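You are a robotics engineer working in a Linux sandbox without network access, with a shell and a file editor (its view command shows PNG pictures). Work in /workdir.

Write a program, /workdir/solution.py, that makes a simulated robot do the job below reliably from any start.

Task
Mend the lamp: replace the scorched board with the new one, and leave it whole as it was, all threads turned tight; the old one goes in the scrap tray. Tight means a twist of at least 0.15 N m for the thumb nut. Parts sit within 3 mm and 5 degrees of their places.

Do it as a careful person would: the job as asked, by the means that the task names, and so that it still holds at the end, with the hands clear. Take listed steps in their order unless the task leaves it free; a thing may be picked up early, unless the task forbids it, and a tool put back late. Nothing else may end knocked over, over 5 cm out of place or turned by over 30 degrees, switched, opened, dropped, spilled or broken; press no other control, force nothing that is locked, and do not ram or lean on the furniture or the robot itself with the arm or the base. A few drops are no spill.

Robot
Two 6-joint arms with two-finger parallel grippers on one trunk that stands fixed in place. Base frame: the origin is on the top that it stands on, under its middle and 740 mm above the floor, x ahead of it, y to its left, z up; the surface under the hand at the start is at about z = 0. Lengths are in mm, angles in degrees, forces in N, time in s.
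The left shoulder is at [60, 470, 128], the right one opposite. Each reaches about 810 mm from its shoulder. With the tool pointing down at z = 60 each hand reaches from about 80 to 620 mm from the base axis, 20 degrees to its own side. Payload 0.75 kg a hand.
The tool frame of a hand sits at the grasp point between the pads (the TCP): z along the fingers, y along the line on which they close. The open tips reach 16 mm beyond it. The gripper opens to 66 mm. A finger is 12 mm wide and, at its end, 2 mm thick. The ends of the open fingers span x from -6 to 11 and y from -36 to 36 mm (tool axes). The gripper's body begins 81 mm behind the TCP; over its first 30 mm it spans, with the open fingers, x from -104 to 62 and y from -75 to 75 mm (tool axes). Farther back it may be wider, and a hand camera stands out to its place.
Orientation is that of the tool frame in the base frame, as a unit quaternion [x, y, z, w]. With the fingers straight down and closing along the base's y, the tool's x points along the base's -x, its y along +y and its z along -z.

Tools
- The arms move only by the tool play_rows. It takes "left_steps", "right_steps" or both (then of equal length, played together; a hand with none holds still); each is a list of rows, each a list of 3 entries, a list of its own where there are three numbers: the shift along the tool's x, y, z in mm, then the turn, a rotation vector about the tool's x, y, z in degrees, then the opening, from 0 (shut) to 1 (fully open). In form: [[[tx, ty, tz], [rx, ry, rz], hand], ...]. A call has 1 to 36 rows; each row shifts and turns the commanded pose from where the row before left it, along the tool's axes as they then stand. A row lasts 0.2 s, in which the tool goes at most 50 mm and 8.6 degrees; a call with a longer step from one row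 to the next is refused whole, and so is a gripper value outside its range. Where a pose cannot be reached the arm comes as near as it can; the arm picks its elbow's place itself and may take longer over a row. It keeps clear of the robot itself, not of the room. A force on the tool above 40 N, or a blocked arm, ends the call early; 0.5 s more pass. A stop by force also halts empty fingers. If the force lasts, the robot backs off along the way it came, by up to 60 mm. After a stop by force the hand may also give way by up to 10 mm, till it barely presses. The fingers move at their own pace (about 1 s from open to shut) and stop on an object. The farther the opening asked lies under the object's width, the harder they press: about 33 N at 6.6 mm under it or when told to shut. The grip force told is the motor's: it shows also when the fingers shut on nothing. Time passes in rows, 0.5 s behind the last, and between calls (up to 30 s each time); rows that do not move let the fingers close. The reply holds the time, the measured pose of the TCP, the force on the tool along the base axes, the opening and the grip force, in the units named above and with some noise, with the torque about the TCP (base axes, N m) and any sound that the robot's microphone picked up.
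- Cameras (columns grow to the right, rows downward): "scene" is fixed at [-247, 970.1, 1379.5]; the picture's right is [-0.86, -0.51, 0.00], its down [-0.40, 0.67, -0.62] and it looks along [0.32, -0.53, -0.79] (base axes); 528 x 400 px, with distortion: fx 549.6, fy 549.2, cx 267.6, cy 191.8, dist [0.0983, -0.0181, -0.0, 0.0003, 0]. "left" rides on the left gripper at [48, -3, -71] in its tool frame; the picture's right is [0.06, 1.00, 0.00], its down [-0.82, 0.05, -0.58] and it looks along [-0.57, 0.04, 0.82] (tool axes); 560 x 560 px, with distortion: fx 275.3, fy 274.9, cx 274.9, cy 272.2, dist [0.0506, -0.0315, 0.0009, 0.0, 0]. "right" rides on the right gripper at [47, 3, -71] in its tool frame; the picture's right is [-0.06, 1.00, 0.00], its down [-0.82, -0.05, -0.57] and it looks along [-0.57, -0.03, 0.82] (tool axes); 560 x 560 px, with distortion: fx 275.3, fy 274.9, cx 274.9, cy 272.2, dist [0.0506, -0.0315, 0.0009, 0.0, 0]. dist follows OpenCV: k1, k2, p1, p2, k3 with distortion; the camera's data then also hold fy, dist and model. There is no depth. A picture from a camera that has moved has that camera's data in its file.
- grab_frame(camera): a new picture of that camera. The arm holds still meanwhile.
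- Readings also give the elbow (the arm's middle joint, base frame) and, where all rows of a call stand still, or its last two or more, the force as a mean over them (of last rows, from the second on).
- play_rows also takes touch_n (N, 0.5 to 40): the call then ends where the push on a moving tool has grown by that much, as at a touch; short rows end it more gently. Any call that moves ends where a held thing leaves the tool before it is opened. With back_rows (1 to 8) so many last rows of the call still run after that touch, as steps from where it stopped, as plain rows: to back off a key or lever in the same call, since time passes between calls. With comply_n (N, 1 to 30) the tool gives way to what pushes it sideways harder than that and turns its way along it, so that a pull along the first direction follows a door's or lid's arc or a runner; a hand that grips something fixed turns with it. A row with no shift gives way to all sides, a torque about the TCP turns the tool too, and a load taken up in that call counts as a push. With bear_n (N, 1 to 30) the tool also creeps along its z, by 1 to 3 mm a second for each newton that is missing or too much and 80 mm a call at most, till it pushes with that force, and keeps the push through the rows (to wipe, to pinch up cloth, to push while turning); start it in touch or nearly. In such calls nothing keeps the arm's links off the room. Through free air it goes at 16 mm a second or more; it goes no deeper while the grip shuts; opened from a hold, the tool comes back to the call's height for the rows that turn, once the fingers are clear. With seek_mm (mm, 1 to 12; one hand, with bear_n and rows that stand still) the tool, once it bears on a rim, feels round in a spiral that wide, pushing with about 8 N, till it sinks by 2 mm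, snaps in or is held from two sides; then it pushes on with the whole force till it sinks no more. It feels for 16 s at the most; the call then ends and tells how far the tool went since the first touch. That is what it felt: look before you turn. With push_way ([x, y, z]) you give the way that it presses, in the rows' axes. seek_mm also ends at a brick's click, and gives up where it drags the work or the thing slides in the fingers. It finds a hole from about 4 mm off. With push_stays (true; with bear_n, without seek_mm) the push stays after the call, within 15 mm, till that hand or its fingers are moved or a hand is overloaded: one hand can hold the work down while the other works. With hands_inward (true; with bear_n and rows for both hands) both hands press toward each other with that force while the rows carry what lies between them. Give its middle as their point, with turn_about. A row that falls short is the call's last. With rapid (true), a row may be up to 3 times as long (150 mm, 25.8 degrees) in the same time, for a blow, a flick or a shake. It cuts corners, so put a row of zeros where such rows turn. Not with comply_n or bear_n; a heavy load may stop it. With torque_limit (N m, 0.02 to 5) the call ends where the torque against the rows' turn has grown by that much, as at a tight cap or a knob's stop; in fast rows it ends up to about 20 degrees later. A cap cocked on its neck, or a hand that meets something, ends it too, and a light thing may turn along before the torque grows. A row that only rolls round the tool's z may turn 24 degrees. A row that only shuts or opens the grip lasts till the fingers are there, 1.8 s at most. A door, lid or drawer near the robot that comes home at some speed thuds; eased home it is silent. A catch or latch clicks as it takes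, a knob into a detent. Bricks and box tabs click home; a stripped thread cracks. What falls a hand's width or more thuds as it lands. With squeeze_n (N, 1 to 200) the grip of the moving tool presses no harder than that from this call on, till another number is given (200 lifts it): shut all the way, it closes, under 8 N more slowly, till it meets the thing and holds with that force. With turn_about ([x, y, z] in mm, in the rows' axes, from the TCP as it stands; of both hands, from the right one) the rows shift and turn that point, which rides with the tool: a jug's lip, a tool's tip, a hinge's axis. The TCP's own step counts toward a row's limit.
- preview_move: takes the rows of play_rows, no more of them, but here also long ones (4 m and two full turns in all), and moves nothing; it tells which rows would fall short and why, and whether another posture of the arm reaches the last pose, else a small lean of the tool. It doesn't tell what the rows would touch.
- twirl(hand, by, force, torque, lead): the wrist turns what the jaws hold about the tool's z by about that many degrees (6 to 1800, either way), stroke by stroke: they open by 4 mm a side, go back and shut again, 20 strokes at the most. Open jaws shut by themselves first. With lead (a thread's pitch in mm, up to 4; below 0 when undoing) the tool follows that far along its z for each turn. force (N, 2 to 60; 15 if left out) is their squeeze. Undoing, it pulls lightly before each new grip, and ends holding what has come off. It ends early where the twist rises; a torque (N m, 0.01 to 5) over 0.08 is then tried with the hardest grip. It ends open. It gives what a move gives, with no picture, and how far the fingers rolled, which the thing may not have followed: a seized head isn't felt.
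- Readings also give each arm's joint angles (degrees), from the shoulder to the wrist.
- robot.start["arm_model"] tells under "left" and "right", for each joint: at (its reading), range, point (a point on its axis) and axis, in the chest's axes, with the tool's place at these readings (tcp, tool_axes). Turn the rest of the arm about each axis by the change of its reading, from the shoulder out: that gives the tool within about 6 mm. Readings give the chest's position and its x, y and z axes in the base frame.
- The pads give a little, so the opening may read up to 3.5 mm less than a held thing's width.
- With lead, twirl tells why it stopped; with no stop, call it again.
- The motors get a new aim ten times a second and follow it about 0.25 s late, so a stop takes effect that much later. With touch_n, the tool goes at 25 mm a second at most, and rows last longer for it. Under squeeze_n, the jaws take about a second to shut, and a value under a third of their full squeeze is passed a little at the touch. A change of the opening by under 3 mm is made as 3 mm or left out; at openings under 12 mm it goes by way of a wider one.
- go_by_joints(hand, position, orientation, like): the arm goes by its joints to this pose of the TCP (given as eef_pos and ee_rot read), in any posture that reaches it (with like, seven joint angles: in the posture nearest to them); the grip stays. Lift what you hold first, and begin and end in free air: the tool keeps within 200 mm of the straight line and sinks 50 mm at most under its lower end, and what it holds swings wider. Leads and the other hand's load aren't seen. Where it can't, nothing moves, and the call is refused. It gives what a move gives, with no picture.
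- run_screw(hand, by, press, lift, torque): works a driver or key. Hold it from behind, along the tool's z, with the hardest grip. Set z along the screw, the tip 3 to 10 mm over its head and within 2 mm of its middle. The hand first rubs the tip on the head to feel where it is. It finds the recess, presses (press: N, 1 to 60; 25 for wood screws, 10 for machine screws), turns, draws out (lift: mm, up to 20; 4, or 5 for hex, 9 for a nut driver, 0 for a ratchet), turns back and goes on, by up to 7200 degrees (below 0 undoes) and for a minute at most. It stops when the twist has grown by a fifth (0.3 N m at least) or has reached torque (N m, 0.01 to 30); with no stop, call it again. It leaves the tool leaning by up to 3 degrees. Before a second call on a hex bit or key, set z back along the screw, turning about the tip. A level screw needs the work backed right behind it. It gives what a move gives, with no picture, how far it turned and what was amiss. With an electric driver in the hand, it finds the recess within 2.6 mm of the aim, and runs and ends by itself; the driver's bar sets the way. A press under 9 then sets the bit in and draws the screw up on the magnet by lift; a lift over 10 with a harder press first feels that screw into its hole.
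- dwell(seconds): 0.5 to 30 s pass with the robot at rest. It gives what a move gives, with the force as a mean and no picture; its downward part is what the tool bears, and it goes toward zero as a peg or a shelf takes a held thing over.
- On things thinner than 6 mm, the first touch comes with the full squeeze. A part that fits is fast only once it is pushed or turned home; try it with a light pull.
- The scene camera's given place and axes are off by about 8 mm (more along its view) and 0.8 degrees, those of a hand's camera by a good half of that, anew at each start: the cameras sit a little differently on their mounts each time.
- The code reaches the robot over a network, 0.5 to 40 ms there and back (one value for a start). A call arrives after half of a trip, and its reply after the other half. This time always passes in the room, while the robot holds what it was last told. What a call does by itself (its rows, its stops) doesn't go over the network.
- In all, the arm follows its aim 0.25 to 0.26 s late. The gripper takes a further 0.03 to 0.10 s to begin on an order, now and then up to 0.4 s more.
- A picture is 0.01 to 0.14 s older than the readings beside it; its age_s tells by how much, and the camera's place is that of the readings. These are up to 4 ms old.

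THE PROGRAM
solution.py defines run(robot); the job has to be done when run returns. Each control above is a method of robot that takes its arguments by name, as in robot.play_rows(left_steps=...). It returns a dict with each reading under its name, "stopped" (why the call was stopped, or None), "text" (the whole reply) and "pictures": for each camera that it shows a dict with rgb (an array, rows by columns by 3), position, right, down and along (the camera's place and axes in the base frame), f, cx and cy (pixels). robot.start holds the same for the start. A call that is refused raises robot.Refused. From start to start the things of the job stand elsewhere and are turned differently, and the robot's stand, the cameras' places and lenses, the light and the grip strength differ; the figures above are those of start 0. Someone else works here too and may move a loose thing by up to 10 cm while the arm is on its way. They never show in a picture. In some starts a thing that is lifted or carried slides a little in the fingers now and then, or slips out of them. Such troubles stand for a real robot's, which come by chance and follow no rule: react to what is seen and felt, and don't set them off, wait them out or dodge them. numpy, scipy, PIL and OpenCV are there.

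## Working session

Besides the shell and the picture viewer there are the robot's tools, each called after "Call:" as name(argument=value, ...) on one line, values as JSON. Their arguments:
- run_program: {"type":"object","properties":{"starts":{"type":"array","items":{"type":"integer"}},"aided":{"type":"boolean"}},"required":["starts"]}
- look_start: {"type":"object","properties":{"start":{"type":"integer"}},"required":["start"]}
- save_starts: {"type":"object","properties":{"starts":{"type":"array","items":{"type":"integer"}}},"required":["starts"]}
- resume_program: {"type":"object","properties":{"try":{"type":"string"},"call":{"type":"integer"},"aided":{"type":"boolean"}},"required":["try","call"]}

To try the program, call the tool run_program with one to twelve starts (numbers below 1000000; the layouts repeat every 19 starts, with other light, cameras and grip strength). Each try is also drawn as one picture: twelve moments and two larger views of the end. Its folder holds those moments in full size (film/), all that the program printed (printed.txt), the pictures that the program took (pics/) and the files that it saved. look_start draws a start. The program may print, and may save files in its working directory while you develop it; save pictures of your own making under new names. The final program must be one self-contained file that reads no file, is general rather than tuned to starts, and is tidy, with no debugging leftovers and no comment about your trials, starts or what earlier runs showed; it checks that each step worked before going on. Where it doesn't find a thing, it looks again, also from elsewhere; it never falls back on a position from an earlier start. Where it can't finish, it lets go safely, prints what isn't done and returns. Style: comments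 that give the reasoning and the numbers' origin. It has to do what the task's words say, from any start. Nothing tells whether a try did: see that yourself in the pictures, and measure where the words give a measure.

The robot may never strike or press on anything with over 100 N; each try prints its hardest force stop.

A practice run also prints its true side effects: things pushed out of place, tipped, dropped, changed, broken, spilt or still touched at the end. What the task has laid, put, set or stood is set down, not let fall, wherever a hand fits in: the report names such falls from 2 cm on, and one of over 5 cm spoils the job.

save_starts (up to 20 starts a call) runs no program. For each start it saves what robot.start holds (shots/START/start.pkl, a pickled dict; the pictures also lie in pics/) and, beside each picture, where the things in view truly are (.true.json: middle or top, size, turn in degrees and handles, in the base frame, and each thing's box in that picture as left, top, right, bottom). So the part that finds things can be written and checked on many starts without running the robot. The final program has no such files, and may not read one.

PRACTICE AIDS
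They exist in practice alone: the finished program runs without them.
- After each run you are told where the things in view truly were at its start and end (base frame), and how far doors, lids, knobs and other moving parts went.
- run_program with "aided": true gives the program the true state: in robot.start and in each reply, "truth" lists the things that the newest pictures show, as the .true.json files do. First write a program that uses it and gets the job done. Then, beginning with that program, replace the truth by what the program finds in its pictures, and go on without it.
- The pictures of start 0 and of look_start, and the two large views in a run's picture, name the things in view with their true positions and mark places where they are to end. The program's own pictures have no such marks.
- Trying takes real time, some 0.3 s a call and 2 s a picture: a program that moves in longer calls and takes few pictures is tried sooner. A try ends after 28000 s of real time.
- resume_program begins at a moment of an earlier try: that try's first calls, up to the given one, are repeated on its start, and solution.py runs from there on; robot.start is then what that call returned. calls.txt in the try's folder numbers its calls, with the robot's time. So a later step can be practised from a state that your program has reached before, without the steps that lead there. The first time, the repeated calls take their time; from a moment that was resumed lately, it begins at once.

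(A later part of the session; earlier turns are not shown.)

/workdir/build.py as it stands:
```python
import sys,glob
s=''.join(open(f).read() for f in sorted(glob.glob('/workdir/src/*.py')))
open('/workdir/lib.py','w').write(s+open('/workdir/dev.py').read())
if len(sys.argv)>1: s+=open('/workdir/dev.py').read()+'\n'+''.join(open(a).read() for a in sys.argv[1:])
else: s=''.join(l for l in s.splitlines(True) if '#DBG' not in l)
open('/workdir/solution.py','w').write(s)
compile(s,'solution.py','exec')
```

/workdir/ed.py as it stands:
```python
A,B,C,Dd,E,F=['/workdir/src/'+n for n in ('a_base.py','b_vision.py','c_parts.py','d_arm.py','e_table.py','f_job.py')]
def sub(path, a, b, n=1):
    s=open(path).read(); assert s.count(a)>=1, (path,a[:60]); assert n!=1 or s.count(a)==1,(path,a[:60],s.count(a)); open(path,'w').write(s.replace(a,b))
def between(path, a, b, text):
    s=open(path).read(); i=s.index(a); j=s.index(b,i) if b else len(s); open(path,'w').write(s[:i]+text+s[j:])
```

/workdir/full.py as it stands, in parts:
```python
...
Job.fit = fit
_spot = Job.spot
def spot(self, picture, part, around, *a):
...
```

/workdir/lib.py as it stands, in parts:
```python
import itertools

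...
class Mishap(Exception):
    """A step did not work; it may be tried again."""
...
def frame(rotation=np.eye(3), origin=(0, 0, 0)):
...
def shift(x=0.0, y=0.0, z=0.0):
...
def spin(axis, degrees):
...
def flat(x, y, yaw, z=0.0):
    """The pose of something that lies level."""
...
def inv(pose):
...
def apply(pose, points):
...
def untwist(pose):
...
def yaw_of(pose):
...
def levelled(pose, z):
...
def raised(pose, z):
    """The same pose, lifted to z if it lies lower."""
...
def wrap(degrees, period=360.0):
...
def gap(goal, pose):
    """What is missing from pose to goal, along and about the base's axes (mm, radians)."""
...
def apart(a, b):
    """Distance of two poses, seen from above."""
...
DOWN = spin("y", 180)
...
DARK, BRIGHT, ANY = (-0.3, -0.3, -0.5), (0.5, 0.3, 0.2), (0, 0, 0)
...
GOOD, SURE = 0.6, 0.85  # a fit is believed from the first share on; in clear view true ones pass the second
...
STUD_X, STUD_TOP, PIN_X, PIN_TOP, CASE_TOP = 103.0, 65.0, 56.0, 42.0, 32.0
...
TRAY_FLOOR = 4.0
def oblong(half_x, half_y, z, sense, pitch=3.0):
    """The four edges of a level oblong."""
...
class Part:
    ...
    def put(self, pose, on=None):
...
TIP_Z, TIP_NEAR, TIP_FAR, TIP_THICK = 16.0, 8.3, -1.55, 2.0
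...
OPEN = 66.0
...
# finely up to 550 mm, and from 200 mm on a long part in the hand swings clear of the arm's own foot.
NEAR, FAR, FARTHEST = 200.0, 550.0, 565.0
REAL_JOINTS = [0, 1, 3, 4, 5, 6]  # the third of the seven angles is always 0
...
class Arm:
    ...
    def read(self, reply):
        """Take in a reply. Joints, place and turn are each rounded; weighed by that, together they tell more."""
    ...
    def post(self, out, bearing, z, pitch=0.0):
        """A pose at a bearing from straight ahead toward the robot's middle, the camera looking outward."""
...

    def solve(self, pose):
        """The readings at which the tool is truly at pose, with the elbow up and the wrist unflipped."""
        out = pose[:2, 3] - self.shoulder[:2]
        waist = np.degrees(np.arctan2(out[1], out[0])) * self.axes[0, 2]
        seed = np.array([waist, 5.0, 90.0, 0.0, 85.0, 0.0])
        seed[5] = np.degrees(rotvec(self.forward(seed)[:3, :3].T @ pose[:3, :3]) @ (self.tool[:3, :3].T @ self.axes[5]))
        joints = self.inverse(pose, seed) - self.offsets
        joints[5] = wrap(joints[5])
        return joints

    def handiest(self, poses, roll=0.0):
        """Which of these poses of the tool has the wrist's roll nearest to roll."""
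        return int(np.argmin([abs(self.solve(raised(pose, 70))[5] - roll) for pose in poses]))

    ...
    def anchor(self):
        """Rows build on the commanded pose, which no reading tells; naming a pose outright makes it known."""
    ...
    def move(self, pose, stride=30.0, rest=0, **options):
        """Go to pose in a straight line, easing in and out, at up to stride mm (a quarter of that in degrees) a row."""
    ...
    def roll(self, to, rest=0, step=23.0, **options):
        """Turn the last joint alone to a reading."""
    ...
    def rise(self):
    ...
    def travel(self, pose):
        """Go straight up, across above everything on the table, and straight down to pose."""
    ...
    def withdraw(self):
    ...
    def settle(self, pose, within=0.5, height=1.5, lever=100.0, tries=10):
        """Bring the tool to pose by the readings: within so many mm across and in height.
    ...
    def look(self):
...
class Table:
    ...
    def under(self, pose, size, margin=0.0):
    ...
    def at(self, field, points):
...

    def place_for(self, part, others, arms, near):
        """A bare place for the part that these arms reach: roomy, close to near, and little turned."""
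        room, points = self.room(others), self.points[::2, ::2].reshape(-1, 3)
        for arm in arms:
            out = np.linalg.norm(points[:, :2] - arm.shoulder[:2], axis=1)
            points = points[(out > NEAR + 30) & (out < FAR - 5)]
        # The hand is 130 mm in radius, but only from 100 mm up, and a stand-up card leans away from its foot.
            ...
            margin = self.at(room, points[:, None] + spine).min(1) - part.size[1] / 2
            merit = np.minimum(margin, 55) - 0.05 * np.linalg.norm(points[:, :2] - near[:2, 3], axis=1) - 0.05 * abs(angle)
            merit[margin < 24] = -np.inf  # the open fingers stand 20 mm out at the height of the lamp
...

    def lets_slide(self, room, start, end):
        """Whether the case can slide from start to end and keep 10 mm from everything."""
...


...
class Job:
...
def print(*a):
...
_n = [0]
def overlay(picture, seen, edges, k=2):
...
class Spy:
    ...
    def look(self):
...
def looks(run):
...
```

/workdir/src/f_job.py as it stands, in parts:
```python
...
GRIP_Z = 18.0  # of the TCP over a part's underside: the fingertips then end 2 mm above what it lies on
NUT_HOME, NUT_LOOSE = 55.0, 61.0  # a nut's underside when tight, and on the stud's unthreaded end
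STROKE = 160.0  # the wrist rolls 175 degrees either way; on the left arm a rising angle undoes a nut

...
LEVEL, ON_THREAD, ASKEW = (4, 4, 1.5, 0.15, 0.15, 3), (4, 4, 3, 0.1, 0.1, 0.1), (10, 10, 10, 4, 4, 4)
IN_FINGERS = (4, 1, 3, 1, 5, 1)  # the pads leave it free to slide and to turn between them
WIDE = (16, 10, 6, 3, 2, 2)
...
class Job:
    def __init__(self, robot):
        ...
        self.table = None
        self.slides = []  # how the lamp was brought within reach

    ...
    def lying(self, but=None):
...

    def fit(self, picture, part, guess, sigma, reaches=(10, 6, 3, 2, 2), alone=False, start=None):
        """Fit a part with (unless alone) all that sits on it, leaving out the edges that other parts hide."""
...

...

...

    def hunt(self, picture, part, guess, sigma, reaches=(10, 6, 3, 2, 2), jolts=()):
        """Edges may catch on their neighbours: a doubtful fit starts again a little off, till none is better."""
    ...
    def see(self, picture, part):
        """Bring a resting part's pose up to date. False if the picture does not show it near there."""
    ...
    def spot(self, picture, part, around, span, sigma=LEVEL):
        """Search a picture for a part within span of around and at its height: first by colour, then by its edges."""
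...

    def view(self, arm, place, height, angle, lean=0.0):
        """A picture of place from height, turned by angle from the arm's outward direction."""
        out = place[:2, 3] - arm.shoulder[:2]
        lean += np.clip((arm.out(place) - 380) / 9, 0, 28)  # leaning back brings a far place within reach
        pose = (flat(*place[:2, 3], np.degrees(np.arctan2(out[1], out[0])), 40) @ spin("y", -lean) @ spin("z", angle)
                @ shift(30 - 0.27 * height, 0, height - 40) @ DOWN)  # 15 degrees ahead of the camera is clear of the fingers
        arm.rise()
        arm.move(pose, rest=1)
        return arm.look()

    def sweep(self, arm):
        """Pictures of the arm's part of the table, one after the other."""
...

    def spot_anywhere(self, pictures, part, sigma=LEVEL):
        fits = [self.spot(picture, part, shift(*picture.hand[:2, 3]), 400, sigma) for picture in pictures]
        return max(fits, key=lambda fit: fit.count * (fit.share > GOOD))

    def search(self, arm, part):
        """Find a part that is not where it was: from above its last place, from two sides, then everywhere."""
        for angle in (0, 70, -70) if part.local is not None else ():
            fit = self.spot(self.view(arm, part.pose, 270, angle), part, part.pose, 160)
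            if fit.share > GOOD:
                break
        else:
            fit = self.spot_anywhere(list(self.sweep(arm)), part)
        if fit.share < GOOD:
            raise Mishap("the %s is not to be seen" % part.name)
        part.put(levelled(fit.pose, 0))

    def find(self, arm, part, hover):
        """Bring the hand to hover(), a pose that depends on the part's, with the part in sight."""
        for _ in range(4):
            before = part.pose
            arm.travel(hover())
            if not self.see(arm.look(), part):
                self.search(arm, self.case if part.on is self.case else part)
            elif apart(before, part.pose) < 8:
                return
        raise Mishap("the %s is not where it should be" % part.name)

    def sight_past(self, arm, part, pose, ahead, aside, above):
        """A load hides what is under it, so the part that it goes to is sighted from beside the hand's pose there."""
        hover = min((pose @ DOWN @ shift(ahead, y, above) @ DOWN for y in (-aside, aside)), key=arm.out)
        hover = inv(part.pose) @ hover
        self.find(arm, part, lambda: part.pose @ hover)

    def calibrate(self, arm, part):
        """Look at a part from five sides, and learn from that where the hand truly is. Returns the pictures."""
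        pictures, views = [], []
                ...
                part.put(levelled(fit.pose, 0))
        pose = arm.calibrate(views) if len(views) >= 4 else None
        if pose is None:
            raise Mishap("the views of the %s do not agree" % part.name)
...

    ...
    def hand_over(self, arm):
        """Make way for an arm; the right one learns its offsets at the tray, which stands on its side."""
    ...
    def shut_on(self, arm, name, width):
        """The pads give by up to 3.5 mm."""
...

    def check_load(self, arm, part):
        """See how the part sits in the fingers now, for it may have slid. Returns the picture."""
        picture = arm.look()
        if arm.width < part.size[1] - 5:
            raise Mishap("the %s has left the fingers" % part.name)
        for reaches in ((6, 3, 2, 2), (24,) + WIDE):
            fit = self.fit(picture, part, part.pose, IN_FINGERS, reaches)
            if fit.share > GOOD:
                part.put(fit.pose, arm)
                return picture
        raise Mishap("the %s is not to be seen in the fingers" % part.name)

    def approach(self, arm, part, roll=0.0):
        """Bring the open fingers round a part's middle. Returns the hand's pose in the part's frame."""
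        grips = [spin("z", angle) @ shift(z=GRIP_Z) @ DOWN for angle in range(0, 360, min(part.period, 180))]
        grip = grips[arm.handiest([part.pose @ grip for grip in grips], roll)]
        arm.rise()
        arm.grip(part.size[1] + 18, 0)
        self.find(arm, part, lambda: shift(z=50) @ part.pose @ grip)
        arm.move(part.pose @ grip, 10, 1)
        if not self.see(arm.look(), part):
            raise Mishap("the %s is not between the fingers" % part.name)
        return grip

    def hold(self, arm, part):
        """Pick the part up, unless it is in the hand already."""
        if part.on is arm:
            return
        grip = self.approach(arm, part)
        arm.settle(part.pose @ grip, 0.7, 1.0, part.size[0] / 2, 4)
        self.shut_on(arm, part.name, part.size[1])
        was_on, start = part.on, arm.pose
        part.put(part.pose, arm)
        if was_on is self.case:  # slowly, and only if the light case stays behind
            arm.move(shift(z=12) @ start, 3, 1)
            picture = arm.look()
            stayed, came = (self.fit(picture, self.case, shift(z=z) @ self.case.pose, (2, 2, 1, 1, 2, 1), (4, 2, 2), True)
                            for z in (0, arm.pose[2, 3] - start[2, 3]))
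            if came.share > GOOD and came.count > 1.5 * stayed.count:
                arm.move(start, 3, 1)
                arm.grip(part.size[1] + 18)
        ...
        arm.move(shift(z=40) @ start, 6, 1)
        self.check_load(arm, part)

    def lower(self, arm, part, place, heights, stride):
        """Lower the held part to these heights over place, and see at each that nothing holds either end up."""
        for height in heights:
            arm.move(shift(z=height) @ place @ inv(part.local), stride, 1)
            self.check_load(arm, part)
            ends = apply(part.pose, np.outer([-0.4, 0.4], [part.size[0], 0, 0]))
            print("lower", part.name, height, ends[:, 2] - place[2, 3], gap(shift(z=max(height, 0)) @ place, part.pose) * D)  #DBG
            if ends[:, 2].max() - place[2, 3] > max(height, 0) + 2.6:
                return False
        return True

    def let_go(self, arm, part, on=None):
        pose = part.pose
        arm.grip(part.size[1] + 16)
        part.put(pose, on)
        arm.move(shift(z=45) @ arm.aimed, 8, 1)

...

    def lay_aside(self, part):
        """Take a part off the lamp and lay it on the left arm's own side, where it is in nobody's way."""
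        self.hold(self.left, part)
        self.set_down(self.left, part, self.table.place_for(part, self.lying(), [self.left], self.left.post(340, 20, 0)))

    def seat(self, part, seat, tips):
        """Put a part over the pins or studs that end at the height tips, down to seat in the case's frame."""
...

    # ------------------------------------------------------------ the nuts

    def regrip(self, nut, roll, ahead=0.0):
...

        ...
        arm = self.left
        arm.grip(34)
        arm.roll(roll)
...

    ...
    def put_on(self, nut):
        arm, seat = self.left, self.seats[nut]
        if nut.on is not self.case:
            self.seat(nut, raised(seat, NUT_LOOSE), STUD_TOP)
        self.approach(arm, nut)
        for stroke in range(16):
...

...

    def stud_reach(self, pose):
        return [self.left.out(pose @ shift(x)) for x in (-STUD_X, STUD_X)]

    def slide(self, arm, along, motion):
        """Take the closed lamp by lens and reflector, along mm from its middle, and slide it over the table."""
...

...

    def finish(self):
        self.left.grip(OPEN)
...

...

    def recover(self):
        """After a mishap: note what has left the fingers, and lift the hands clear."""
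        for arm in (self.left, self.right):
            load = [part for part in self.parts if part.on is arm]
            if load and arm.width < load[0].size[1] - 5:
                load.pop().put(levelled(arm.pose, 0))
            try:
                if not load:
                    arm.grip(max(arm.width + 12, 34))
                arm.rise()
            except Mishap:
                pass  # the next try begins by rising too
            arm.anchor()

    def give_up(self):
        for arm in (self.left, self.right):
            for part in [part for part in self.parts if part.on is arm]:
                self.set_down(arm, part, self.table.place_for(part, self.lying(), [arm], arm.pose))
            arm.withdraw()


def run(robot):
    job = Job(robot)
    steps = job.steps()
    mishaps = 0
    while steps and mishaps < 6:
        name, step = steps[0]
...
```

```bash
cd /workdir; python3 - <<'EOF'
from ed import *
sub(F,'''IN_FINGERS = (4, 1, 3, 1, 5, 1)''','''FALLEN = (10, 10, 15, 10, 8, 5)
IN_FINGERS = (4, 1, 3, 1, 5, 1)''')
sub(F,'''        self.slides = []  # how the lamp was brought within reach''','''        self.slides = []  # by which arm, where along it and from where the lamp was slid''')
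sub(F,'''    def fit(self, picture''','''    def load(self, arm):
        return next((part for part in self.parts if part.on is arm), None)

    def fit(self, picture''')
between(F,'    def view(self','    def sweep(','''    def view(self, arm, place, height, angle, lean=0.0):
        """A picture of place from height, turned by angle from the arm's outward direction."""
        lean += np.interp(arm.out(place), (130, 260, 380, 630), (-25, 0, 0, 28))  # keeps the wrist within its reach
        ahead = 0.27 * height - 30  # 15 degrees ahead of the camera is clear of the fingers
        aside = 120 if self.load(arm) else 0
        arm.rise()
        arm.move(arm.facing(place, 40, lean) @ spin("z", angle) @ shift(-ahead, aside, height - 40) @ DOWN, rest=1)
        return arm.look()

''')
between(F,'    def spot_anywhere(','    def sight_past(','''    def spot_anywhere(self, pictures, part, sigma=LEVEL):
        fits = [self.spot(picture, part, shift(*picture.hand[:2, 3]), 400, sigma) for picture in pictures]
        return max([fit for fit in fits if fit.share > GOOD] or fits)

    def search(self, arm, part):
        """Find a part that is not where it was: from above its last place, from two sides, then everywhere.

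        What has left the fingers may lie askew on the lamp or the tray, so it is also tried at their heights."""
        for angle in (0, 70, -70) if part.local is not None else ():
            picture, around = self.view(arm, part.pose, 270, angle), levelled(part.pose, 0)
            fit = self.spot(picture, part, around, 160)
            if fit.share < SURE and part not in (self.case, self.tray):
                fallen = max(self.spot(picture, part, shift(z=z) @ around, 160, FALLEN) for z in (5, 30, 55))
                if fallen.share > max(GOOD, fit.share + 0.1):
                    return part.put(fallen.pose)
            if fit.share > GOOD:
                break
        else:
            fit = self.spot_anywhere(list(self.sweep(arm)), part)
        if fit.share < GOOD:
            raise Mishap("the %s is not to be seen" % part.name)
        part.put(levelled(fit.pose, 0))

    def find(self, arm, part, hover):
        """Bring the hand to hover(), a pose that depends on the part's, with the part in sight."""
        for _ in range(4):
            before = part.pose
            arm.travel(hover())
            if not self.see(arm.look(), part):
                self.search(arm, self.case if part.on is self.case else part)
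            elif apart(before, part.pose) < 8:
                return
        raise Mishap("the %s is not where it should be" % part.name)

''')
sub(F,'''        pose = arm.calibrate(views) if len(views) >= 4 else None
''','''        # A view that hides the lettering may take the lamp the wrong way round.
        views = [(picture, fit) for picture, fit in views if fit.pose[:3, 0] @ max(v[1] for v in views).pose[:3, 0] > 0]
        pose = arm.calibrate(views) if len(views) >= 4 else None
''')
between(F,'    def check_load(','    def lay_aside(','''    def check_load(self, arm, part):
        """See how the part sits in the fingers now, for it may have slid down by some millimetres.

        It cannot be anywhere else, so a third of its edges will do, as with a white part over a white ground."""
        picture = arm.look()
        if arm.width < part.size[1] - 5:
            raise Mishap("the %s has left the fingers" % part.name)
        fit = self.hunt(picture, part, part.pose, IN_FINGERS, (6, 3, 2, 2), [shift(z=-7.5)])
        if fit.share < 0.33:
            raise Mishap("the %s is not to be seen in the fingers" % part.name)
        part.put(fit.pose, arm)
        return picture

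    def draw(self, arm, part):
        """Where no upright grip reaches a part, press the shut fingertips on its middle and draw it over the table."""
        lean = -18 if arm.out(part.pose) < NEAR else 25
        place = next(self.table.slides(part, self.lying(part), lambda pose: NEAR + 15 < arm.out(pose) < FAR - 15, (0,)), None)
        if place is None:
            raise Mishap("the %s lies out of reach" % part.name)

        def over(pose, height):
            return arm.facing(pose, part.size[2] + height, lean) @ shift(z=TIP_Z) @ DOWN

        arm.rise()
        arm.grip(OPEN, 0)
        self.find(arm, part, lambda: over(part.pose, 70))
        arm.grip(0)
        arm.move(over(part.pose, 6), 10, 1)
        arm.settle(over(part.pose, 4), 2.0, 1.5, tries=3)
        arm.move(over(part.pose, -4), 2, 1)  # the soft joints make some 5 N of this
        arm.move(over(place, -4), 6, 1)
        print("drawn", gap(over(place, 0), arm.pose) * D, arm.reply[arm.side + "_ft_force"])  #DBG
        part.put(place)
        arm.move(over(place, 70), 10)
        arm.grip(OPEN)
        self.find(arm, part, lambda: over(part.pose, 70))

    def approach(self, arm, part):
        """Bring the open fingers round a part's middle. Returns the hand's pose in the part's frame."""
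        grips = [spin("z", angle) @ shift(z=GRIP_Z) @ DOWN for angle in range(0, 360, min(part.period, 180))]
        grip = grips[arm.handiest([part.pose @ grip for grip in grips])]
        arm.rise()
        arm.grip(part.size[1] + 18, 0)
        self.find(arm, part, lambda: part.pose @ shift(z=50) @ grip)
        arm.move(part.pose @ grip, 10, 1)
        if not self.see(arm.look(), part):
            raise Mishap("the %s is not between the fingers" % part.name)
        return grip

    def hold(self, arm, part):
        """Pick the part up, unless it is in the hand already."""
        if part.on is arm:
            return
        if part.on is None and not NEAREST < arm.out(part.pose) < FARTHEST + 5:
            self.draw(arm, part)
        grip = self.approach(arm, part)
        arm.settle(part.pose @ grip, 0.7, 1.0, part.size[0] / 2, 4)
        self.shut_on(arm, part.name, part.size[1])
        was_on, start = part.on, arm.pose
        part.put(part.pose, arm)
        if part.pose[2, 3] > CASE_TOP - 4:  # off the lamp slowly, and only if the light case stays behind
            arm.move(shift(z=12) @ start, 3, 1)
            picture = arm.look()
            stayed, came = (self.fit(picture, self.case, shift(z=z) @ self.case.pose, (2, 2, 1, 1, 2, 1), (4, 2, 2), True)
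                            for z in (0, arm.pose[2, 3] - start[2, 3]))
            if came.share > GOOD and came.count > 1.5 * stayed.count:
                arm.move(start, 3, 1)
                arm.grip(part.size[1] + 18)
                part.put(part.pose, was_on)
                raise Mishap("the %s does not come off" % part.name)
        arm.move(shift(z=40) @ start, 6, 1)
        self.check_load(arm, part)

    def lower(self, arm, part, place, heights, stride, slack):
        """Lower the held part to these heights over place, and see at each that nothing holds either end up."""
        for height in heights:
            arm.move(shift(z=height) @ place @ inv(part.local), stride, 1)
            self.check_load(arm, part)
            ends = apply(part.pose, np.outer([-0.4, 0.4], [part.size[0], 0, 0]))
            print("lower", part.name, height, ends[:, 2] - place[2, 3], gap(shift(z=max(height, 0)) @ place, part.pose) * D)  #DBG
            if ends[:, 2].max() - place[2, 3] > max(height, 0) + slack:
                return False
        return True

    def let_go(self, arm, part):
        pose = part.pose
        arm.grip(part.size[1] + 16)
        part.put(pose)
        arm.move(shift(z=45) @ arm.aimed, 8, 1)

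    def set_down(self, arm, part, place):
        """Set the held part down on a level place, pressing on by 1.5 mm so that it is sure to rest."""
        places = [place @ spin("z", angle) for angle in range(0, 360, min(part.period, 180))]
        place = places[arm.handiest([place @ inv(part.local) for place in places])]
        arm.travel(shift(z=30) @ place @ inv(part.local))
        self.check_load(arm, part)
        if not self.lower(arm, part, place, (6, -1.5), 4, 4.5):
            self.table.bare &= ~self.table.under(place, part.size, 20)
            raise Mishap("something lies under the " + part.name)
        self.let_go(arm, part)
        part.put(place)
        if not self.see(arm.look(), part):
            raise Mishap("the %s does not lie where it was put" % part.name)

''')
sub(F,'''self.table.place_for(part, self.lying(), [self.left], self.left.post(340, 20, 0)))''','''self.table.place_for(part, self.lying(), [self.left], self.left.post(340, 20, 0)))''')
between(F,'''        self.check_load(arm, part)
        arm.travel(over(depth + 4))''','    # ------------------------------------------------------------ the nuts','''        self.check_load(arm, part)
        arm.travel(over(depth + 4))
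        self.check_load(arm, part)
        # Any move lands up to 0.8 mm off, which is all the play there is: so the aim is mended again on the tips.
        arm.settle(over(depth + 3), 0.6, 1.0, 0.45 * part.size[0])
        arm.settle(over(depth - 1.5), 0.45, 2.0, 0.45 * part.size[0], 4)
        # A nut that stands on the stud's chamfer is only 2.4 mm too high.
        heights, slack = ((-1.5,), 1.5) if part in self.nuts else ((depth - 6, -1.5), 2.6)
        if not self.lower(arm, part, case.pose @ seat, heights, 2, slack):
            raise Mishap("the %s does not go on" % part.name)
        self.let_go(arm, part)
        part.put(case.pose @ seat, case)
        picture = arm.look()
        if not (self.see(picture, case) and self.see(picture, part) and apart(part.local, seat) < 2.5):
            part.put(part.pose)
            raise Mishap("the %s does not sit in its place" % part.name)

''')
s=open(F).read().replace('arm.grip(34)','arm.grip(CLEAR_OF_NUT)').replace('max(arm.width + 12, 34)','max(arm.width + 12, CLEAR_OF_NUT)'); open(F,'w').write(s)
sub(F,'''STROKE = 160.0''','''CLEAR_OF_NUT = 38.0  # an opening with 8 mm to spare on either side, for the light lamp creeps by up to 4 mm
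STROKE = 160.0''')
sub(F,'''        if nut.on is not self.case:
            self.seat(nut, raised(seat, NUT_LOOSE), STUD_TOP)
        self.approach(arm, nut)''','''        if nut.on is not self.case:
            self.seat(nut, raised(seat, NUT_LOOSE), STUD_TOP)
        self.approach(arm, nut)''')
between(F,'    def slide(self','    def finish(','''    def slide(self, arm, along, place):
        """Take the closed lamp by lens and reflector, along mm from its middle, and slide it over the table to place."""
        case = self.case
        self.hand_over(arm)
        grips = [shift(along, 0, 55) @ spin("z", angle) @ DOWN for angle in (0, 180)]
        grip = grips[arm.handiest([case.pose @ grip for grip in grips])]
        arm.grip(OPEN, 0)
        for attempt in range(5):  # it pivots between the narrow pads, so it may need a second grip
            self.find(arm, case, lambda: shift(z=55) @ case.pose @ grip)
            if apart(case.pose, place) < 10 and abs(wrap(yaw_of(case.pose) - yaw_of(place))) < 3 + attempt:
                return self.hand_over(self.left)
            arm.move(case.pose @ grip, 10, 1)
            self.shut_on(arm, "lamp", 52)
            try:
                arm.move(place @ grip, 8, 2)
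                arm.settle(place @ grip, 4.0, 4.0, tries=3)
            finally:
                case.put(levelled(arm.pose @ inv(grip), 0))
                arm.grip(OPEN)
        raise Mishap("the lamp does not slide")

    def bring_within_reach(self):
        """Slide the lamp, by as little as will do, to where the left hand works well at both studs."""
        def within_reach(pose, spare=20):
            return all(NEAR + spare < self.left.out(pose @ shift(x)) < FAR - spare for x in (-STUD_X, STUD_X))

        lamp = self.case.pose
        if within_reach(lamp, 0):
            return
        places = list(itertools.islice(self.table.slides(self.case, self.lying(self.case), within_reach, range(-30, 31, 10)), 200))
        for arm, place, along in itertools.product((self.left, self.right), places, (0, -45, 45)):
            if all(NEAR < arm.out(pose @ shift(along)) < FARTHEST for pose in (lamp, place)):
                print("slide", arm.side, along, untwist(lamp) * D, untwist(place) * D)  #DBG
                self.slides.append((arm, along, lamp))
                self.slide(arm, along, place)
                self.calibrate(self.left, self.case)
                return
        raise Mishap("the lamp cannot be brought within reach")

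    def slide_back(self):
        while self.slides:
            self.slide(*self.slides[-1])
            self.slides.pop()

    def scrap(self):
        """Lay the old board in the tray: by the left hand if that reaches it, else by the right."""
        arm, old, tray = self.left, self.old, self.tray
        if tray.local is None or arm.out(tray.pose) > FAR - 10:
            if old.on is arm or (old.on is not self.right and self.right.out(old.pose) > FARTHEST):
                self.hand_over(arm)
                self.hold(arm, old)
                self.set_down(arm, old, self.table.place_for(old, self.lying(), [arm, self.right], shift(250), FARTHEST - 10))
            arm = self.right
        if old.on is not arm:
            self.hand_over(arm)
            self.find(arm, tray, lambda: arm.facing(tray.pose, 200, 0) @ shift(-25) @ DOWN)
        self.hold(arm, old)
        places = [spin("z", angle) @ shift(z=TRAY_FLOOR) for angle in (0, 180)]
        place = places[arm.handiest([tray.pose @ place @ inv(old.local) for place in places])]
        self.sight_past(arm, tray, tray.pose @ place @ inv(old.local), -70, 60, 110)
        self.set_down(arm, old, tray.pose @ place)
        if apart(old.pose, tray.pose) > 25:
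            raise Mishap("the %s is not in the tray" % old.name)
        self.hand_over(self.left)

''')
sub(F,'''            self.find(arm, tray, lambda: arm.facing(tray.pose, 200, 0) @ shift(-25) @ DOWN)
''','')
between(F,'    def stud_reach(','    def slide(self','')
between(F,'    def recover(','def run(','''    def recover(self):
        """After a mishap: note what has left the fingers, and lift the hands clear."""
        for arm in (self.left, self.right):
            load = self.load(arm)
            with contextlib.suppress(Mishap):  # the next try begins by rising too
                arm.anchor()
                if load and arm.width < load.size[1] - 5:
                    load.put(levelled(load.pose, 0))
                if not self.load(arm):
                    arm.grip(max(arm.width + 12, CLEAR_OF_NUT))
                arm.rise()

    def give_up(self):
        """Put down what the hands hold, if need be by touch alone, and take them away."""
        for arm in (self.left, self.right):
            with contextlib.suppress(Mishap):
                if self.load(arm):
                    self.set_down(arm, self.load(arm), self.table.place_for(self.load(arm), self.lying(), [arm], arm.pose))
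            with contextlib.suppress(Mishap):
                if self.load(arm):
                    arm.move(levelled(self.load(arm).pose, -2) @ inv(self.load(arm).local), 4, touch_n=15)
                    self.let_go(arm, self.load(arm))
                arm.withdraw()


''')
sub(A,'import itertools','import contextlib\nimport itertools')
sub(Dd,'''NEAR, FAR, FARTHEST = 200.0, 550.0, 565.0''','''# Nearer than 180 mm it will not hold the open fingers upright.
NEAREST, NEAR, FAR, FARTHEST = 180.0, 200.0, 550.0, 565.0''')
sub(Dd,'''    def solve(self, pose):''','''    def facing(self, place, z, lean):
        """A frame at height z over place, its x pointing away from the shoulder, its z leaning toward it."""
        out = place[:2, 3] - self.shoulder[:2]
        return flat(*place[:2, 3], np.degrees(np.arctan2(out[1], out[0])), z) @ spin("y", -lean)

    def solve(self, pose):''')
sub(Dd,'''    def handiest(self, poses, roll=0.0):
        """Which of these poses of the tool has the wrist's roll nearest to roll."""
        return int(np.argmin([abs(self.solve(raised(pose, 70))[5] - roll) for pose in poses]))''','''    def handiest(self, poses):
        """Which of these poses of the tool needs the least roll of the wrist."""
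        return int(np.argmin([abs(self.solve(raised(pose, 70))[5]) for pose in poses]))''')
sub(E,'def place_for(self, part, others, arms, near):','def place_for(self, part, others, arms, near, reach=FAR - 40):')
sub(E,'(out < FAR - 5)','(out < reach)')
sub(E,'np.minimum(margin, 55) - 0.05 * np.linalg','np.minimum(margin, 42) - 0.08 * np.linalg')
between(E,'    def lets_slide(',None,'''    def slides(self, part, others, suits, angles):
        """Places that suit, nearest first, to which the part can slide while keeping 10 mm from everything."""
        start, room = part.pose, self.room(others)
        rim = oblong(*part.size[:2] / 2, 0, ANY, 15.0)[:, :3]
        least = np.minimum(10, self.at(room, apply(start, rim)).min() - 1)
        moves = itertools.product(range(-200, 201, 10), range(-200, 201, 10), angles)
        for x, y, angle in sorted(moves, key=lambda move: np.hypot(*move[:2]) + 1.5 * abs(move[2])):
            if suits(shift(x, y) @ start @ spin("z", angle)):
                way = [shift(share * x, share * y) @ start @ spin("z", share * angle) for share in np.linspace(0.1, 1, 10)]
                if all(self.at(room, apply(pose, rim)).min() > least for pose in way):
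                    yield way[-1]
''')
EOF
python3 build.py; sed -n '/def seat/,/the nuts/p' src/f_job.py | head -24
```

```text
    def seat(self, part, seat, tips):
        """Put a part over the pins or studs that end at the height tips, down to seat in the case's frame."""
        arm, case = self.left, self.case
        self.hold(arm, part)
        seats = [seat @ spin("z", angle) for angle in range(0, 360, part.period)]
        seat = seats[arm.handiest([case.pose @ seat @ inv(part.local) for seat in seats])]
        depth = tips - seat[2, 3]

        def over(height):
            return case.pose @ seat @ shift(z=height) @ inv(part.local)

        if part in self.nuts:
            self.sight_past(arm, case, over(0), 14, 0, 31)
        else:
            self.sight_past(arm, case, over(0), -77, 75, TRAVEL_Z - GRIP_Z - seat[2, 3])
        self.check_load(arm, part)
        arm.travel(over(depth + 4))
        self.check_load(arm, part)
        # Any move lands up to 0.8 mm off, which is all the play there is: so the aim is mended again on the tips.
        arm.settle(over(depth + 3), 0.6, 1.0, 0.45 * part.size[0])
        arm.settle(over(depth - 1.5), 0.45, 2.0, 0.45 * part.size[0], 4)
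        # A nut that stands on the stud's chamfer is only 2.4 mm too high.
        heights, slack = ((-1.5,), 1.5) if part in self.nuts else ((depth - 6, -1.5), 2.6)
        if not self.lower(arm, part, case.pose @ seat, heights, 2, slack):
```

```bash
cd /workdir; python3 - <<'EOF'
from ed import *
sub(F,'if tray.local is None or arm.out(tray.pose) > FAR - 10:','if tray.local is None or old.on is self.right or arm.out(tray.pose) > FAR - 10:')
s=open('full.py').read()
s=s.replace('''_spot = Job.spot''','''_hunt = Job.hunt
def hunt(self, picture, part, guess, sigma, *a):
    was = _quiet[0]; _quiet[0] = True; t = time.process_time(); f = _hunt(self, picture, part, guess, sigma, *a); _quiet[0] = was
    if was: return f
    print('    fit', _n[0], 'c%d' % self.left.robot.n, part.name, round(f.share, 2), f.count, untwist(inv(guess) @ f.pose) * D, '%.2fs' % (time.process_time() - t))
    if f.share < 0.7: cv2.imwrite('o%03d.jpg' % _n[0], overlay(picture, inv(picture.pose) @ f.pose, _last[0][2]))
    return f
Job.hunt = hunt
_spot = Job.spot''')
open('full.py','w').write(s)
EOF
python3 build.py full.py
```

```text
(no output)
```

Call:
run_program(starts=[5,7], aided=true)

```text
start 5: the program ran to its end; ended at 851 s after 655 calls; force stops 0; side effects: none; picture: runs/025_start5/film.png
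truly, at the start (base frame, mm): lamp case middle [372.0, 190.0, 33.0], turned -97.0 degrees; new board middle [78.0, 339.0, 6.0], turned -169.0 degrees; lamp reflector middle [372.0, 190.0, 41.0], turned -97.0 degrees; lamp lens middle [372.0, 190.0, 57.0], turned -97.0 degrees; thumb nut middle [384.0, 292.0, 63.0], turned -97.0 degrees; thumb nut middle [360.0, 87.0, 63.0], turned -97.0 degrees; scrap tray top [182.0, 116.0, 4.0], turned 99.0 degrees; scrap tray middle [182.0, 116.0, 14.0], turned 99.0 degrees
truly, at the end (base frame, mm): lamp case middle [368.0, 191.0, 33.0], turned -96.0 degrees; lamp reflector middle [369.0, 190.0, 41.0], turned -96.0 degrees; lamp lens middle [368.0, 191.0, 57.0], turned -96.0 degrees; thumb nut middle [379.0, 294.0, 63.0], turned -67.0 degrees; thumb nut middle [357.0, 89.0, 63.0], turned -68.0 degrees; scorched board middle [180.0, 118.0, 10.0], turned -81.0 degrees; scrap tray top [182.0, 116.0, 4.0], turned 99.0 degrees; scrap tray middle [182.0, 116.0, 14.0], turned 99.0 degrees

start 7: the program ran to its end; ended at 1339 s after 972 calls; force stops 0; side effects: none; picture: runs/025_start7/film.png
truly, at the start (base frame, mm): lamp case middle [430.0, -37.0, 33.0], turned -125.0 degrees; new board middle [252.0, 128.0, 6.0], turned 103.0 degrees; lamp reflector middle [430.0, -37.0, 41.0], turned -125.0 degrees; lamp lens middle [430.0, -37.0, 57.0], turned -125.0 degrees; thumb nut middle [489.0, 48.0, 63.0], turned -125.0 degrees; thumb nut middle [371.0, -121.0, 63.0], turned -125.0 degrees; scrap tray top [407.0, -322.0, 4.0], turned -58.0 degrees; scrap tray middle [407.0, -322.0, 14.0], turned -58.0 degrees; leaflet middle [670.0, -21.0, 133.0], turned -94.0 degrees
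truly, at the end (base frame, mm): lamp case middle [347.0, 53.0, 33.0], turned -147.0 degrees; lamp reflector middle [347.0, 53.0, 41.0], turned -147.0 degrees; lamp lens middle [347.0, 53.0, 57.0], turned -147.0 degrees; thumb nut middle [433.0, 110.0, 63.0], turned -117.0 degrees; thumb nut middle [261.0, -3.0, 63.0], turned -165.0 degrees; scorched board middle [408.0, -322.0, 10.0], turned -59.0 degrees; scrap tray top [407.0, -322.0, 4.0], turned -58.0 degrees; scrap tray middle [407.0, -322.0, 14.0], turned -58.0 degrees
```

```bash
cd /workdir; cat runs/025_start5/printed.txt runs/025_start7/printed.txt; python3 lg.py 025_start5 6 10 | cut -c1-190; echo; python3 lg.py 025_start7 1 1 | cut -c1-200 | head -30; python3 lg.py 025_start7 11 12 | cut -c1-200 | head -40
```

```text
STEP 6 fit the new board call 307 t 412
drawn [ 1.31 -2.41 0.17 -0.43 -0.06 0.2 ] [-4.5, 12.7, 21.9]
lower new board 4.0 [4.63 4.9 ] [ 0.31 -0.28 -0.76 -0.12 0.17 -0.06]
lower new board -1.5 [0.11 0.37] [-0.22 -0.09 -0.24 -0.13 0.02 -0.03]
STEP 7 put back the reflector call 367 t 481
 f361 c375 reflector 0.42 129 [-0.2 0.2 -0.3 0.0 -0.1 0.1]
Could not put back the reflector: the reflector is not between the fingers.
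STEP 7 put back the reflector call 380 t 498
lower reflector 27.0 [28.81 27.81] [-0.25 0.81 -1.31 -0.32 -0.02 -0.02]
lower reflector -1.5 [-0.5 -0.34] [-0.74 0.62 0.42 0.08 0.3 -0.13]
 f384 c412 lamp case alone 0.67 77 [-0.0 -0.1 -0.0 0.0 0.0 -0.1]
STEP 8 put back the lens call 412 t 532
lower lens 9.0 [10.16 8.88] [ 0.07 -0.39 -0.52 -0.37 0.32 0.01]
lower lens -1.5 [0.22 0.27] [-0.88 0.2 -0.24 0.01 -0.02 0.03]
 f396 c455 lamp case alone 0.67 77 [-0.0 -0.1 -0.0 0.0 0.0 0.1]
STEP 9 turn the first nut tight call 455 t 577
 f431 c475 first nut 0.71 24 [-0.2 0.1 -0.1 0.1 0.2 -0.0]
lower first nut -1.5 [-0.33 -0.32] [ 0.54 -0.13 0.33 -0.15 0.03 -0.16]
regrips 60.6/20.2 59.5/20.4 58.8/20.4 57.7/20.2 56.9/20.1 56.1/19.2 55.3/19.0
 [call 534 play_rows t=694] {'torque_limit': 0.15} stopped in row 4 (left hand): the torque grew by the amount asked; the commanded pose is now the measured one
regrips 55.0/20.2
 tw 0.08 lag 0.63 at -2.2 20.1 [6.3, -3.1, 1.3]
 tw 0.1 lag 0.72 at -5.1 19.7 [0.7, 0.4, -0.5]
 tw -0.03 lag 0.03 at -8.8 19.4 [-3.3, 1.0, -0.5]
 tw 0.05 lag 0.84 at -11.0 19.2 [4.5, -2.2, 1.3]
 tw 0.17 lag 1.34 at -13.5 19.0 [-2.0, 0.5, -1.0]
 tw 0.38 lag 2.46 at -15.4 19.2 [-1.3, -0.6, 0.0]
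twists [0.08, 0.1, -0.03, 0.05, 0.17, 0.38] 19.2
STEP 10 turn the second nut tight call 549 t 712
lower second nut -1.5 [-0.49 -0.44] [ 0.27 0.11 0.46 -0.15 -0.09 0.11]
regrips 60.6/19.0 59.8/19.0 59.1/19.2 58.0/19.2 57.0/19.0 56.2/19.4 55.2/19.2
 [call 640 play_rows t=833] {'torque_limit': 0.15} stopped in row 6 (left hand): the torque grew by the amount asked; the commanded pose is now the measured one
regrips 54.5/19.9
 tw 0.38 lag 2.1 at -1.5 19.9 [-2.9, 2.4, -0.2]
twists [0.38] 19.9

STEP 1 take off the first nut call 31 t 48
slide right 45 [ 429.42 -32.98 0. -0. -0. -124.76] [ 359.42 47.02 0. -0. -0. -144.76]
 spot 42 c49 scrap tray 0.5 30 [ 401.15 -335.82 0.12] -60.1 0.0 0.32s
 spot 58 c49 scrap tray 0.94 61 [ 406.37 -345. -1.14] -60.6 1.1 0.18s
 spot 59 c49 scrap tray 0.89 68 [ 404.04 -334.84 -7.29] -60.8 1.7 0.18s
 spot 60 c49 scrap tray 0.96 48 [ 402.98 -326.86 -0.64] -60.6 0.1 0.18s
 spot 61 c51 scrap tray 0.97 89 [ 404.66 -333.37 -2.76] -60.3 2.0 0.09s
 spot 62 c53 scrap tray 0.97 81 [ 405.82 -330.65 -1.78] -60.1 1.8 0.10s
 spot 63 c55 scrap tray 0.97 80 [ 404.91 -329.46 -1.97] -60.2 1.9 0.09s
 spot 64 c57 scrap tray 0.97 70 [ 405.66 -328.05 -3.3 ] -60.0 1.4 0.09s
 spot 65 c59 scrap tray 0.97 94 [ 405.54 -331.52 -0.58] -60.0 2.1 0.10s
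cal right 5 [ 0. -0.28 0.06 1.22 -1.5 -2.38 -0.01 -0.02 -0. -0.13 -0.07 -0.07 -8.11 11.75 2.16] 3.2
 f66 c64 lamp case 0.99 396 [-2.2 3.0 0.1 0.1 0.1 0.4]
 f67 c64 lamp case alone 0.67 97 [-0.0 0.0 -0.0 -0.0 0.0 0.0]
 f69 c76 lamp case alone 0.67 95 [-0.0 0.0 -0.0 -0.0 0.0 0.0]
 f71 c88 lamp case alone 0.67 95 [-0.1 0.0 -0.0 -0.0 0.0 0.0]
 f73 c100 lamp case alone 0.67 95 [-0.0 0.0 -0.0 0.0 0.0 0.0]
 f75 c112 lamp case alone 0.67 97 [-0.1 0.0 -0.0 -0.0 0.0 0.0]
Could not take off the first nut: the lamp does not slide.
STEP 1 take off the first nut call 124 t 190
slide left 0 [ 374.22 35.09 0. -0. -0. -148.33] [ 344.22 45.09 0. -0. -0. -148.33]
 f76 c130 lamp case 0.98 304 [3.5 -2.0 0.0 0.2 0.1 -0.6]
 f77 c130 lamp case alone 0.67 77 [-0.1 0.1 0.0 -0.0 0.0 0.0]
 f79 c142 lamp case alone 0.67 79 [-0.0 0.1 0.0 -0.0 0.0 0.0]
 f81 c154 lamp case alone 0.67 77 [-0.1 0.1 0.0 -0.0 0.0 0.0]
 spot 83 c157 lamp case 0.96 315 [350.22 50.89 -0.91] -146.9 0.4 0.16s
 spot 85 c159 lamp case 0.99 245 [350.6 51.13 -0.91] -147.0 0.4 0.16s
 spot 87 c161 lamp case 0.98 243 [350.62 50.85 -1.06] -147.0 0.6 0.16s
 spot 89 c163 lamp case 0.99 234 [350.31 51.83 -0.76] -146.9 0.5 0.17s
 spot 91 c165 lamp case 0.99 240 [349.91 51.13 -0.56] -146.9 0.1 0.15s
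STEP 11 slide the lamp back to its place call 790 t 1071
 f423 c796 lamp case 0.58 209 [1.1 -1.7 0.3 -0.0 0.2 -0.8]
 spot 433 c798 lamp case 0.84 287 [346.77 54.23 -0.78] -146.6 0.0 0.55s
 f440 c802 lamp case 0.58 210 [0.1 -0.3 -0.3 -0.0 0.2 0.1]
 spot 450 c804 lamp case 0.82 281 [347. 53.81 -0.5 ] -146.5 0.0 0.53s
 f457 c808 lamp case 0.58 214 [0.0 -0.8 -0.4 -0.0 0.2 0.1]
 spot 459 c810 lamp case 0.85 284 [346.03 53.77 -0.56] -146.5 0.1 0.18s
 f466 c814 lamp case 0.59 214 [-0.7 -0.3 -0.3 -0.0 0.2 0.1]
 spot 476 c816 lamp case 0.82 274 [346.74 54.22 -0.62] -146.5 0.1 0.55s
Could not slide the lamp back to its place: the lamp case is not where it should be.
STEP 11 slide the lamp back to its place call 820 t 1116
 f483 c826 lamp case 0.58 205 [-0.1 -0.5 -0.1 -0.0 -0.0 0.1]
 spot 493 c828 lamp case 0.83 283 [346.51 54.15 -0.91] -146.6 0.1 0.55s
 f500 c832 lamp case 0.58 205 [-0.1 -0.4 -0.2 0.0 -0.1 0.2]
 spot 510 c834 lamp case 0.81 281 [346.89 54. -0.03] -146.5 0.0 0.55s
 f517 c838 lamp case 0.58 205 [0.0 -0.6 -0.1 0.0 -0.0 0.1]
 spot 527 c840 lamp case 0.82 279 [346.64 54.58 -1.05] -146.6 0.0 0.56s
 f534 c844 lamp case 0.58 207 [0.0 0.1 0.1 0.0 -0.0 0.2]
 spot 544 c846 lamp case 0.82 282 [346.74 54.02 -0.51] -146.5 0.1 0.57s
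Could not slide the lamp back to its place: the lamp case is not where it should be.
STEP 11 slide the lamp back to its place call 850 t 1160
 f551 c856 lamp case 0.58 204 [-0.1 -0.7 -0.3 0.0 -0.1 0.1]
 spot 561 c858 lamp case 0.83 281 [346.84 53.95 -0.32] -146.6 0.0 0.57s
 f568 c862 lamp case 0.57 204 [-0.1 -0.8 -0.1 -0.0 -0.1 0.2]
 spot 578 c864 lamp case 0.83 283 [346.67 54.12 -0.62] -146.5 0.0 0.58s
 f585 c868 lamp case 0.58 205 [-0.1 -0.5 0.2 0.0 -0.0 0.1]
 spot 595 c870 lamp case 0.84 283 [346.67 54.22 -0.69] -146.5 0.0 0.58s
 f602 c874 lamp case 0.58 206 [0.0 -0.6 -0.1 -0.0 -0.0 0.1]
 spot 612 c876 lamp case 0.82 283 [346.25 54.17 -0.77] -146.9 0.0 0.56s
Could not slide the lamp back to its place: the lamp case is not where it should be.
STEP 11 slide the lamp back to its place call 880 t 1203
 f619 c886 lamp case 0.58 205 [-0.5 -0.3 -0.1 -0.0 -0.0 0.5]
 spot 629 c888 lamp case 0.82 280 [346.81 53.94 -0.57] -146.5 0.0 0.55s
 f636 c892 lamp case 0.58 206 [-0.2 -0.9 -0.3 0.0 -0.0 0.4]
 spot 646 c894 lamp case 0.83 283 [346.69 53.88 -0.66] -146.5 0.0 0.55s
 f653 c898 lamp case 0.58 204 [-0.2 -0.6 -0.1 -0.0 -0.0 0.1]
 spot 663 c900 lamp case 0.83 282 [346.62 53.88 -0.7 ] -146.6 0.1 0.57s
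 f670 c904 lamp case 0.58 206 [-0.7 -0.8 -0.0 -0.0 -0.0 0.3]
 spot 680 c906 lamp case 0.85 286 [346.87 54. -0.57] -146.6 0.0 0.56s
Could not slide the lamp back to its place: the lamp case is not where it should be.
```

```bash
cd /workdir; python3 - <<'EOF'
from lib import *
for p in looks('runs/025_start7'):
    if 62<p.n<158: print(p.n,p.side,p.hand[:3,3],round(yaw_of(p.hand),1),[(t['centre'],t['yaw']) for t in p.truth if t['name']=='lamp case' and 'centre' in t])
EOF
sed -n 64,78p runs/025_start7/calls.txt | tr '\n' ';'; ls runs/025_start7/*.jpg | head -20; python3 mont.py v/a.png 2 0.6 runs/025_start7/o423.jpg runs/025_start5/o361.jpg; python3 lg.py 025_start7 8 10 | cut -c1-200
```

```text
64 right [403.27 -69.41 110.59] -124.6 [([430.0, -37.0, 33.0], -125.0)]
76 right [337.51  12.98 110.4 ] -149.1 [([372.0, 31.0, 33.0], -150.0)]
88 right [336.58  12.43 110.47] -149.9 [([372.0, 31.0, 33.0], -150.0)]
100 right [337.48  12.62 110.43] -149.7 [([372.0, 31.0, 33.0], -150.0)]
112 right [333.49   8.67 105.32] -149.4 [([372.0, 33.0, 33.0], -150.0)]
130 left [374.01  34.61 109.37] -148.3 [([371.0, 31.0, 33.0], -149.0)]
142 left [352.66  50.96 110.21] -147.9 [([356.0, 47.0, 33.0], -148.0)]
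154 left [350.9   53.17 110.59] -147.0 [([352.0, 47.0, 33.0], -147.0)]
157 left [304.97 116.76 217.02] 124.9 [([352.0, 47.0, 33.0], -147.0)]
64 100.9 s grab_frame;65 103.1 s play_rows;66 104.5 s play_rows;67 109.0 s play_rows;68 112.2 s play_rows;69 114.7 s play_rows;70 117.0 s play_rows;71 118.0 s play_rows;72 119.7 s play_rows;73 120.8 s play_rows;74 121.6 s go_by_joints;75 122.7 s play_rows;76 122.7 s grab_frame;77 124.9 s play_rows;78 126.4 s play_rows;runs/025_start7/o323.jpg
runs/025_start7/o393.jpg
runs/025_start7/o423.jpg
runs/025_start7/o440.jpg
runs/025_start7/o457.jpg
runs/025_start7/o466.jpg
runs/025_start7/o483.jpg
runs/025_start7/o500.jpg
runs/025_start7/o517.jpg
runs/025_start7/o534.jpg
runs/025_start7/o551.jpg
runs/025_start7/o568.jpg
runs/025_start7/o585.jpg
runs/025_start7/o602.jpg
runs/025_start7/o619.jpg
runs/025_start7/o636.jpg
runs/025_start7/o653.jpg
runs/025_start7/o670.jpg
runs/025_start7/o687.jpg
runs/025_start7/o704.jpg
STEP 8 put back the lens call 532 t 740
lower lens 9.0 [8.04 8.32] [ 0.25 -0.8 0.82 0.04 -0.08 0.11]
lower lens -1.5 [0.35 0.54] [ 0.27 -0.81 -0.45 0.21 0.07 0.1 ]
 f323 c573 lamp case 0.61 199 [0.2 -0.5 0.3 0.0 -0.1 -0.1]
 f324 c573 lamp case alone 0.67 78 [-0.0 1.1 0.0 -0.0 0.0 0.0]
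STEP 9 turn the first nut tight call 573 t 783
lower first nut -1.5 [-0.6 -0.53] [ 0.25 -0.07 0.56 -0.04 -0.24 -0.15]
regrips 61.1/19.2 60.1/19.6 59.4/19.0 58.4/19.2 57.7/19.2 56.7/19.2 55.7/19.2
 [call 662 play_rows t=904] {'torque_limit': 0.15} stopped in row 8 (left hand): the torque grew by the amount asked; the commanded pose is now the measured one
regrips 55.4/19.2
 tw 0.2 lag 1.23 at -2.2 19.2 [5.5, -5.1, -0.2]
 tw 0.32 lag 1.82 at -4.6 19.2 [-3.0, 1.5, -0.2]
twists [0.2, 0.32] 19.2
STEP 10 turn the second nut tight call 673 t 917
lower second nut -1.5 [3.7 3.39] [ 0.11 0.99 -3.55 0.83 0.56 0.21]
Could not turn the second nut tight: the second nut does not go on.
STEP 10 turn the second nut tight call 707 t 954
 f393 c711 lamp case 0.7 116 [0.3 0.1 -0.1 -0.0 0.0 0.0]
lower second nut -1.5 [-0.63 -0.45] [ 0.01 -0.52 0.54 -0.58 -0.17 -0.06]
regrips 60.1/20.4 59.4/20.0 58.6/19.6 57.6/19.0 56.8/19.2 56.0/19.2 54.5/19.2
 [call 780 play_rows t=1061] {'torque_limit': 0.15} stopped in row 5 (left hand): the torque grew by the amount asked; the commanded pose is now the measured one
regrips 54.5/20.4
 tw 0.27 lag 1.77 at -1.0 20.4 [1.5, -4.4, -0.2]
twists [0.27] 20.4
```

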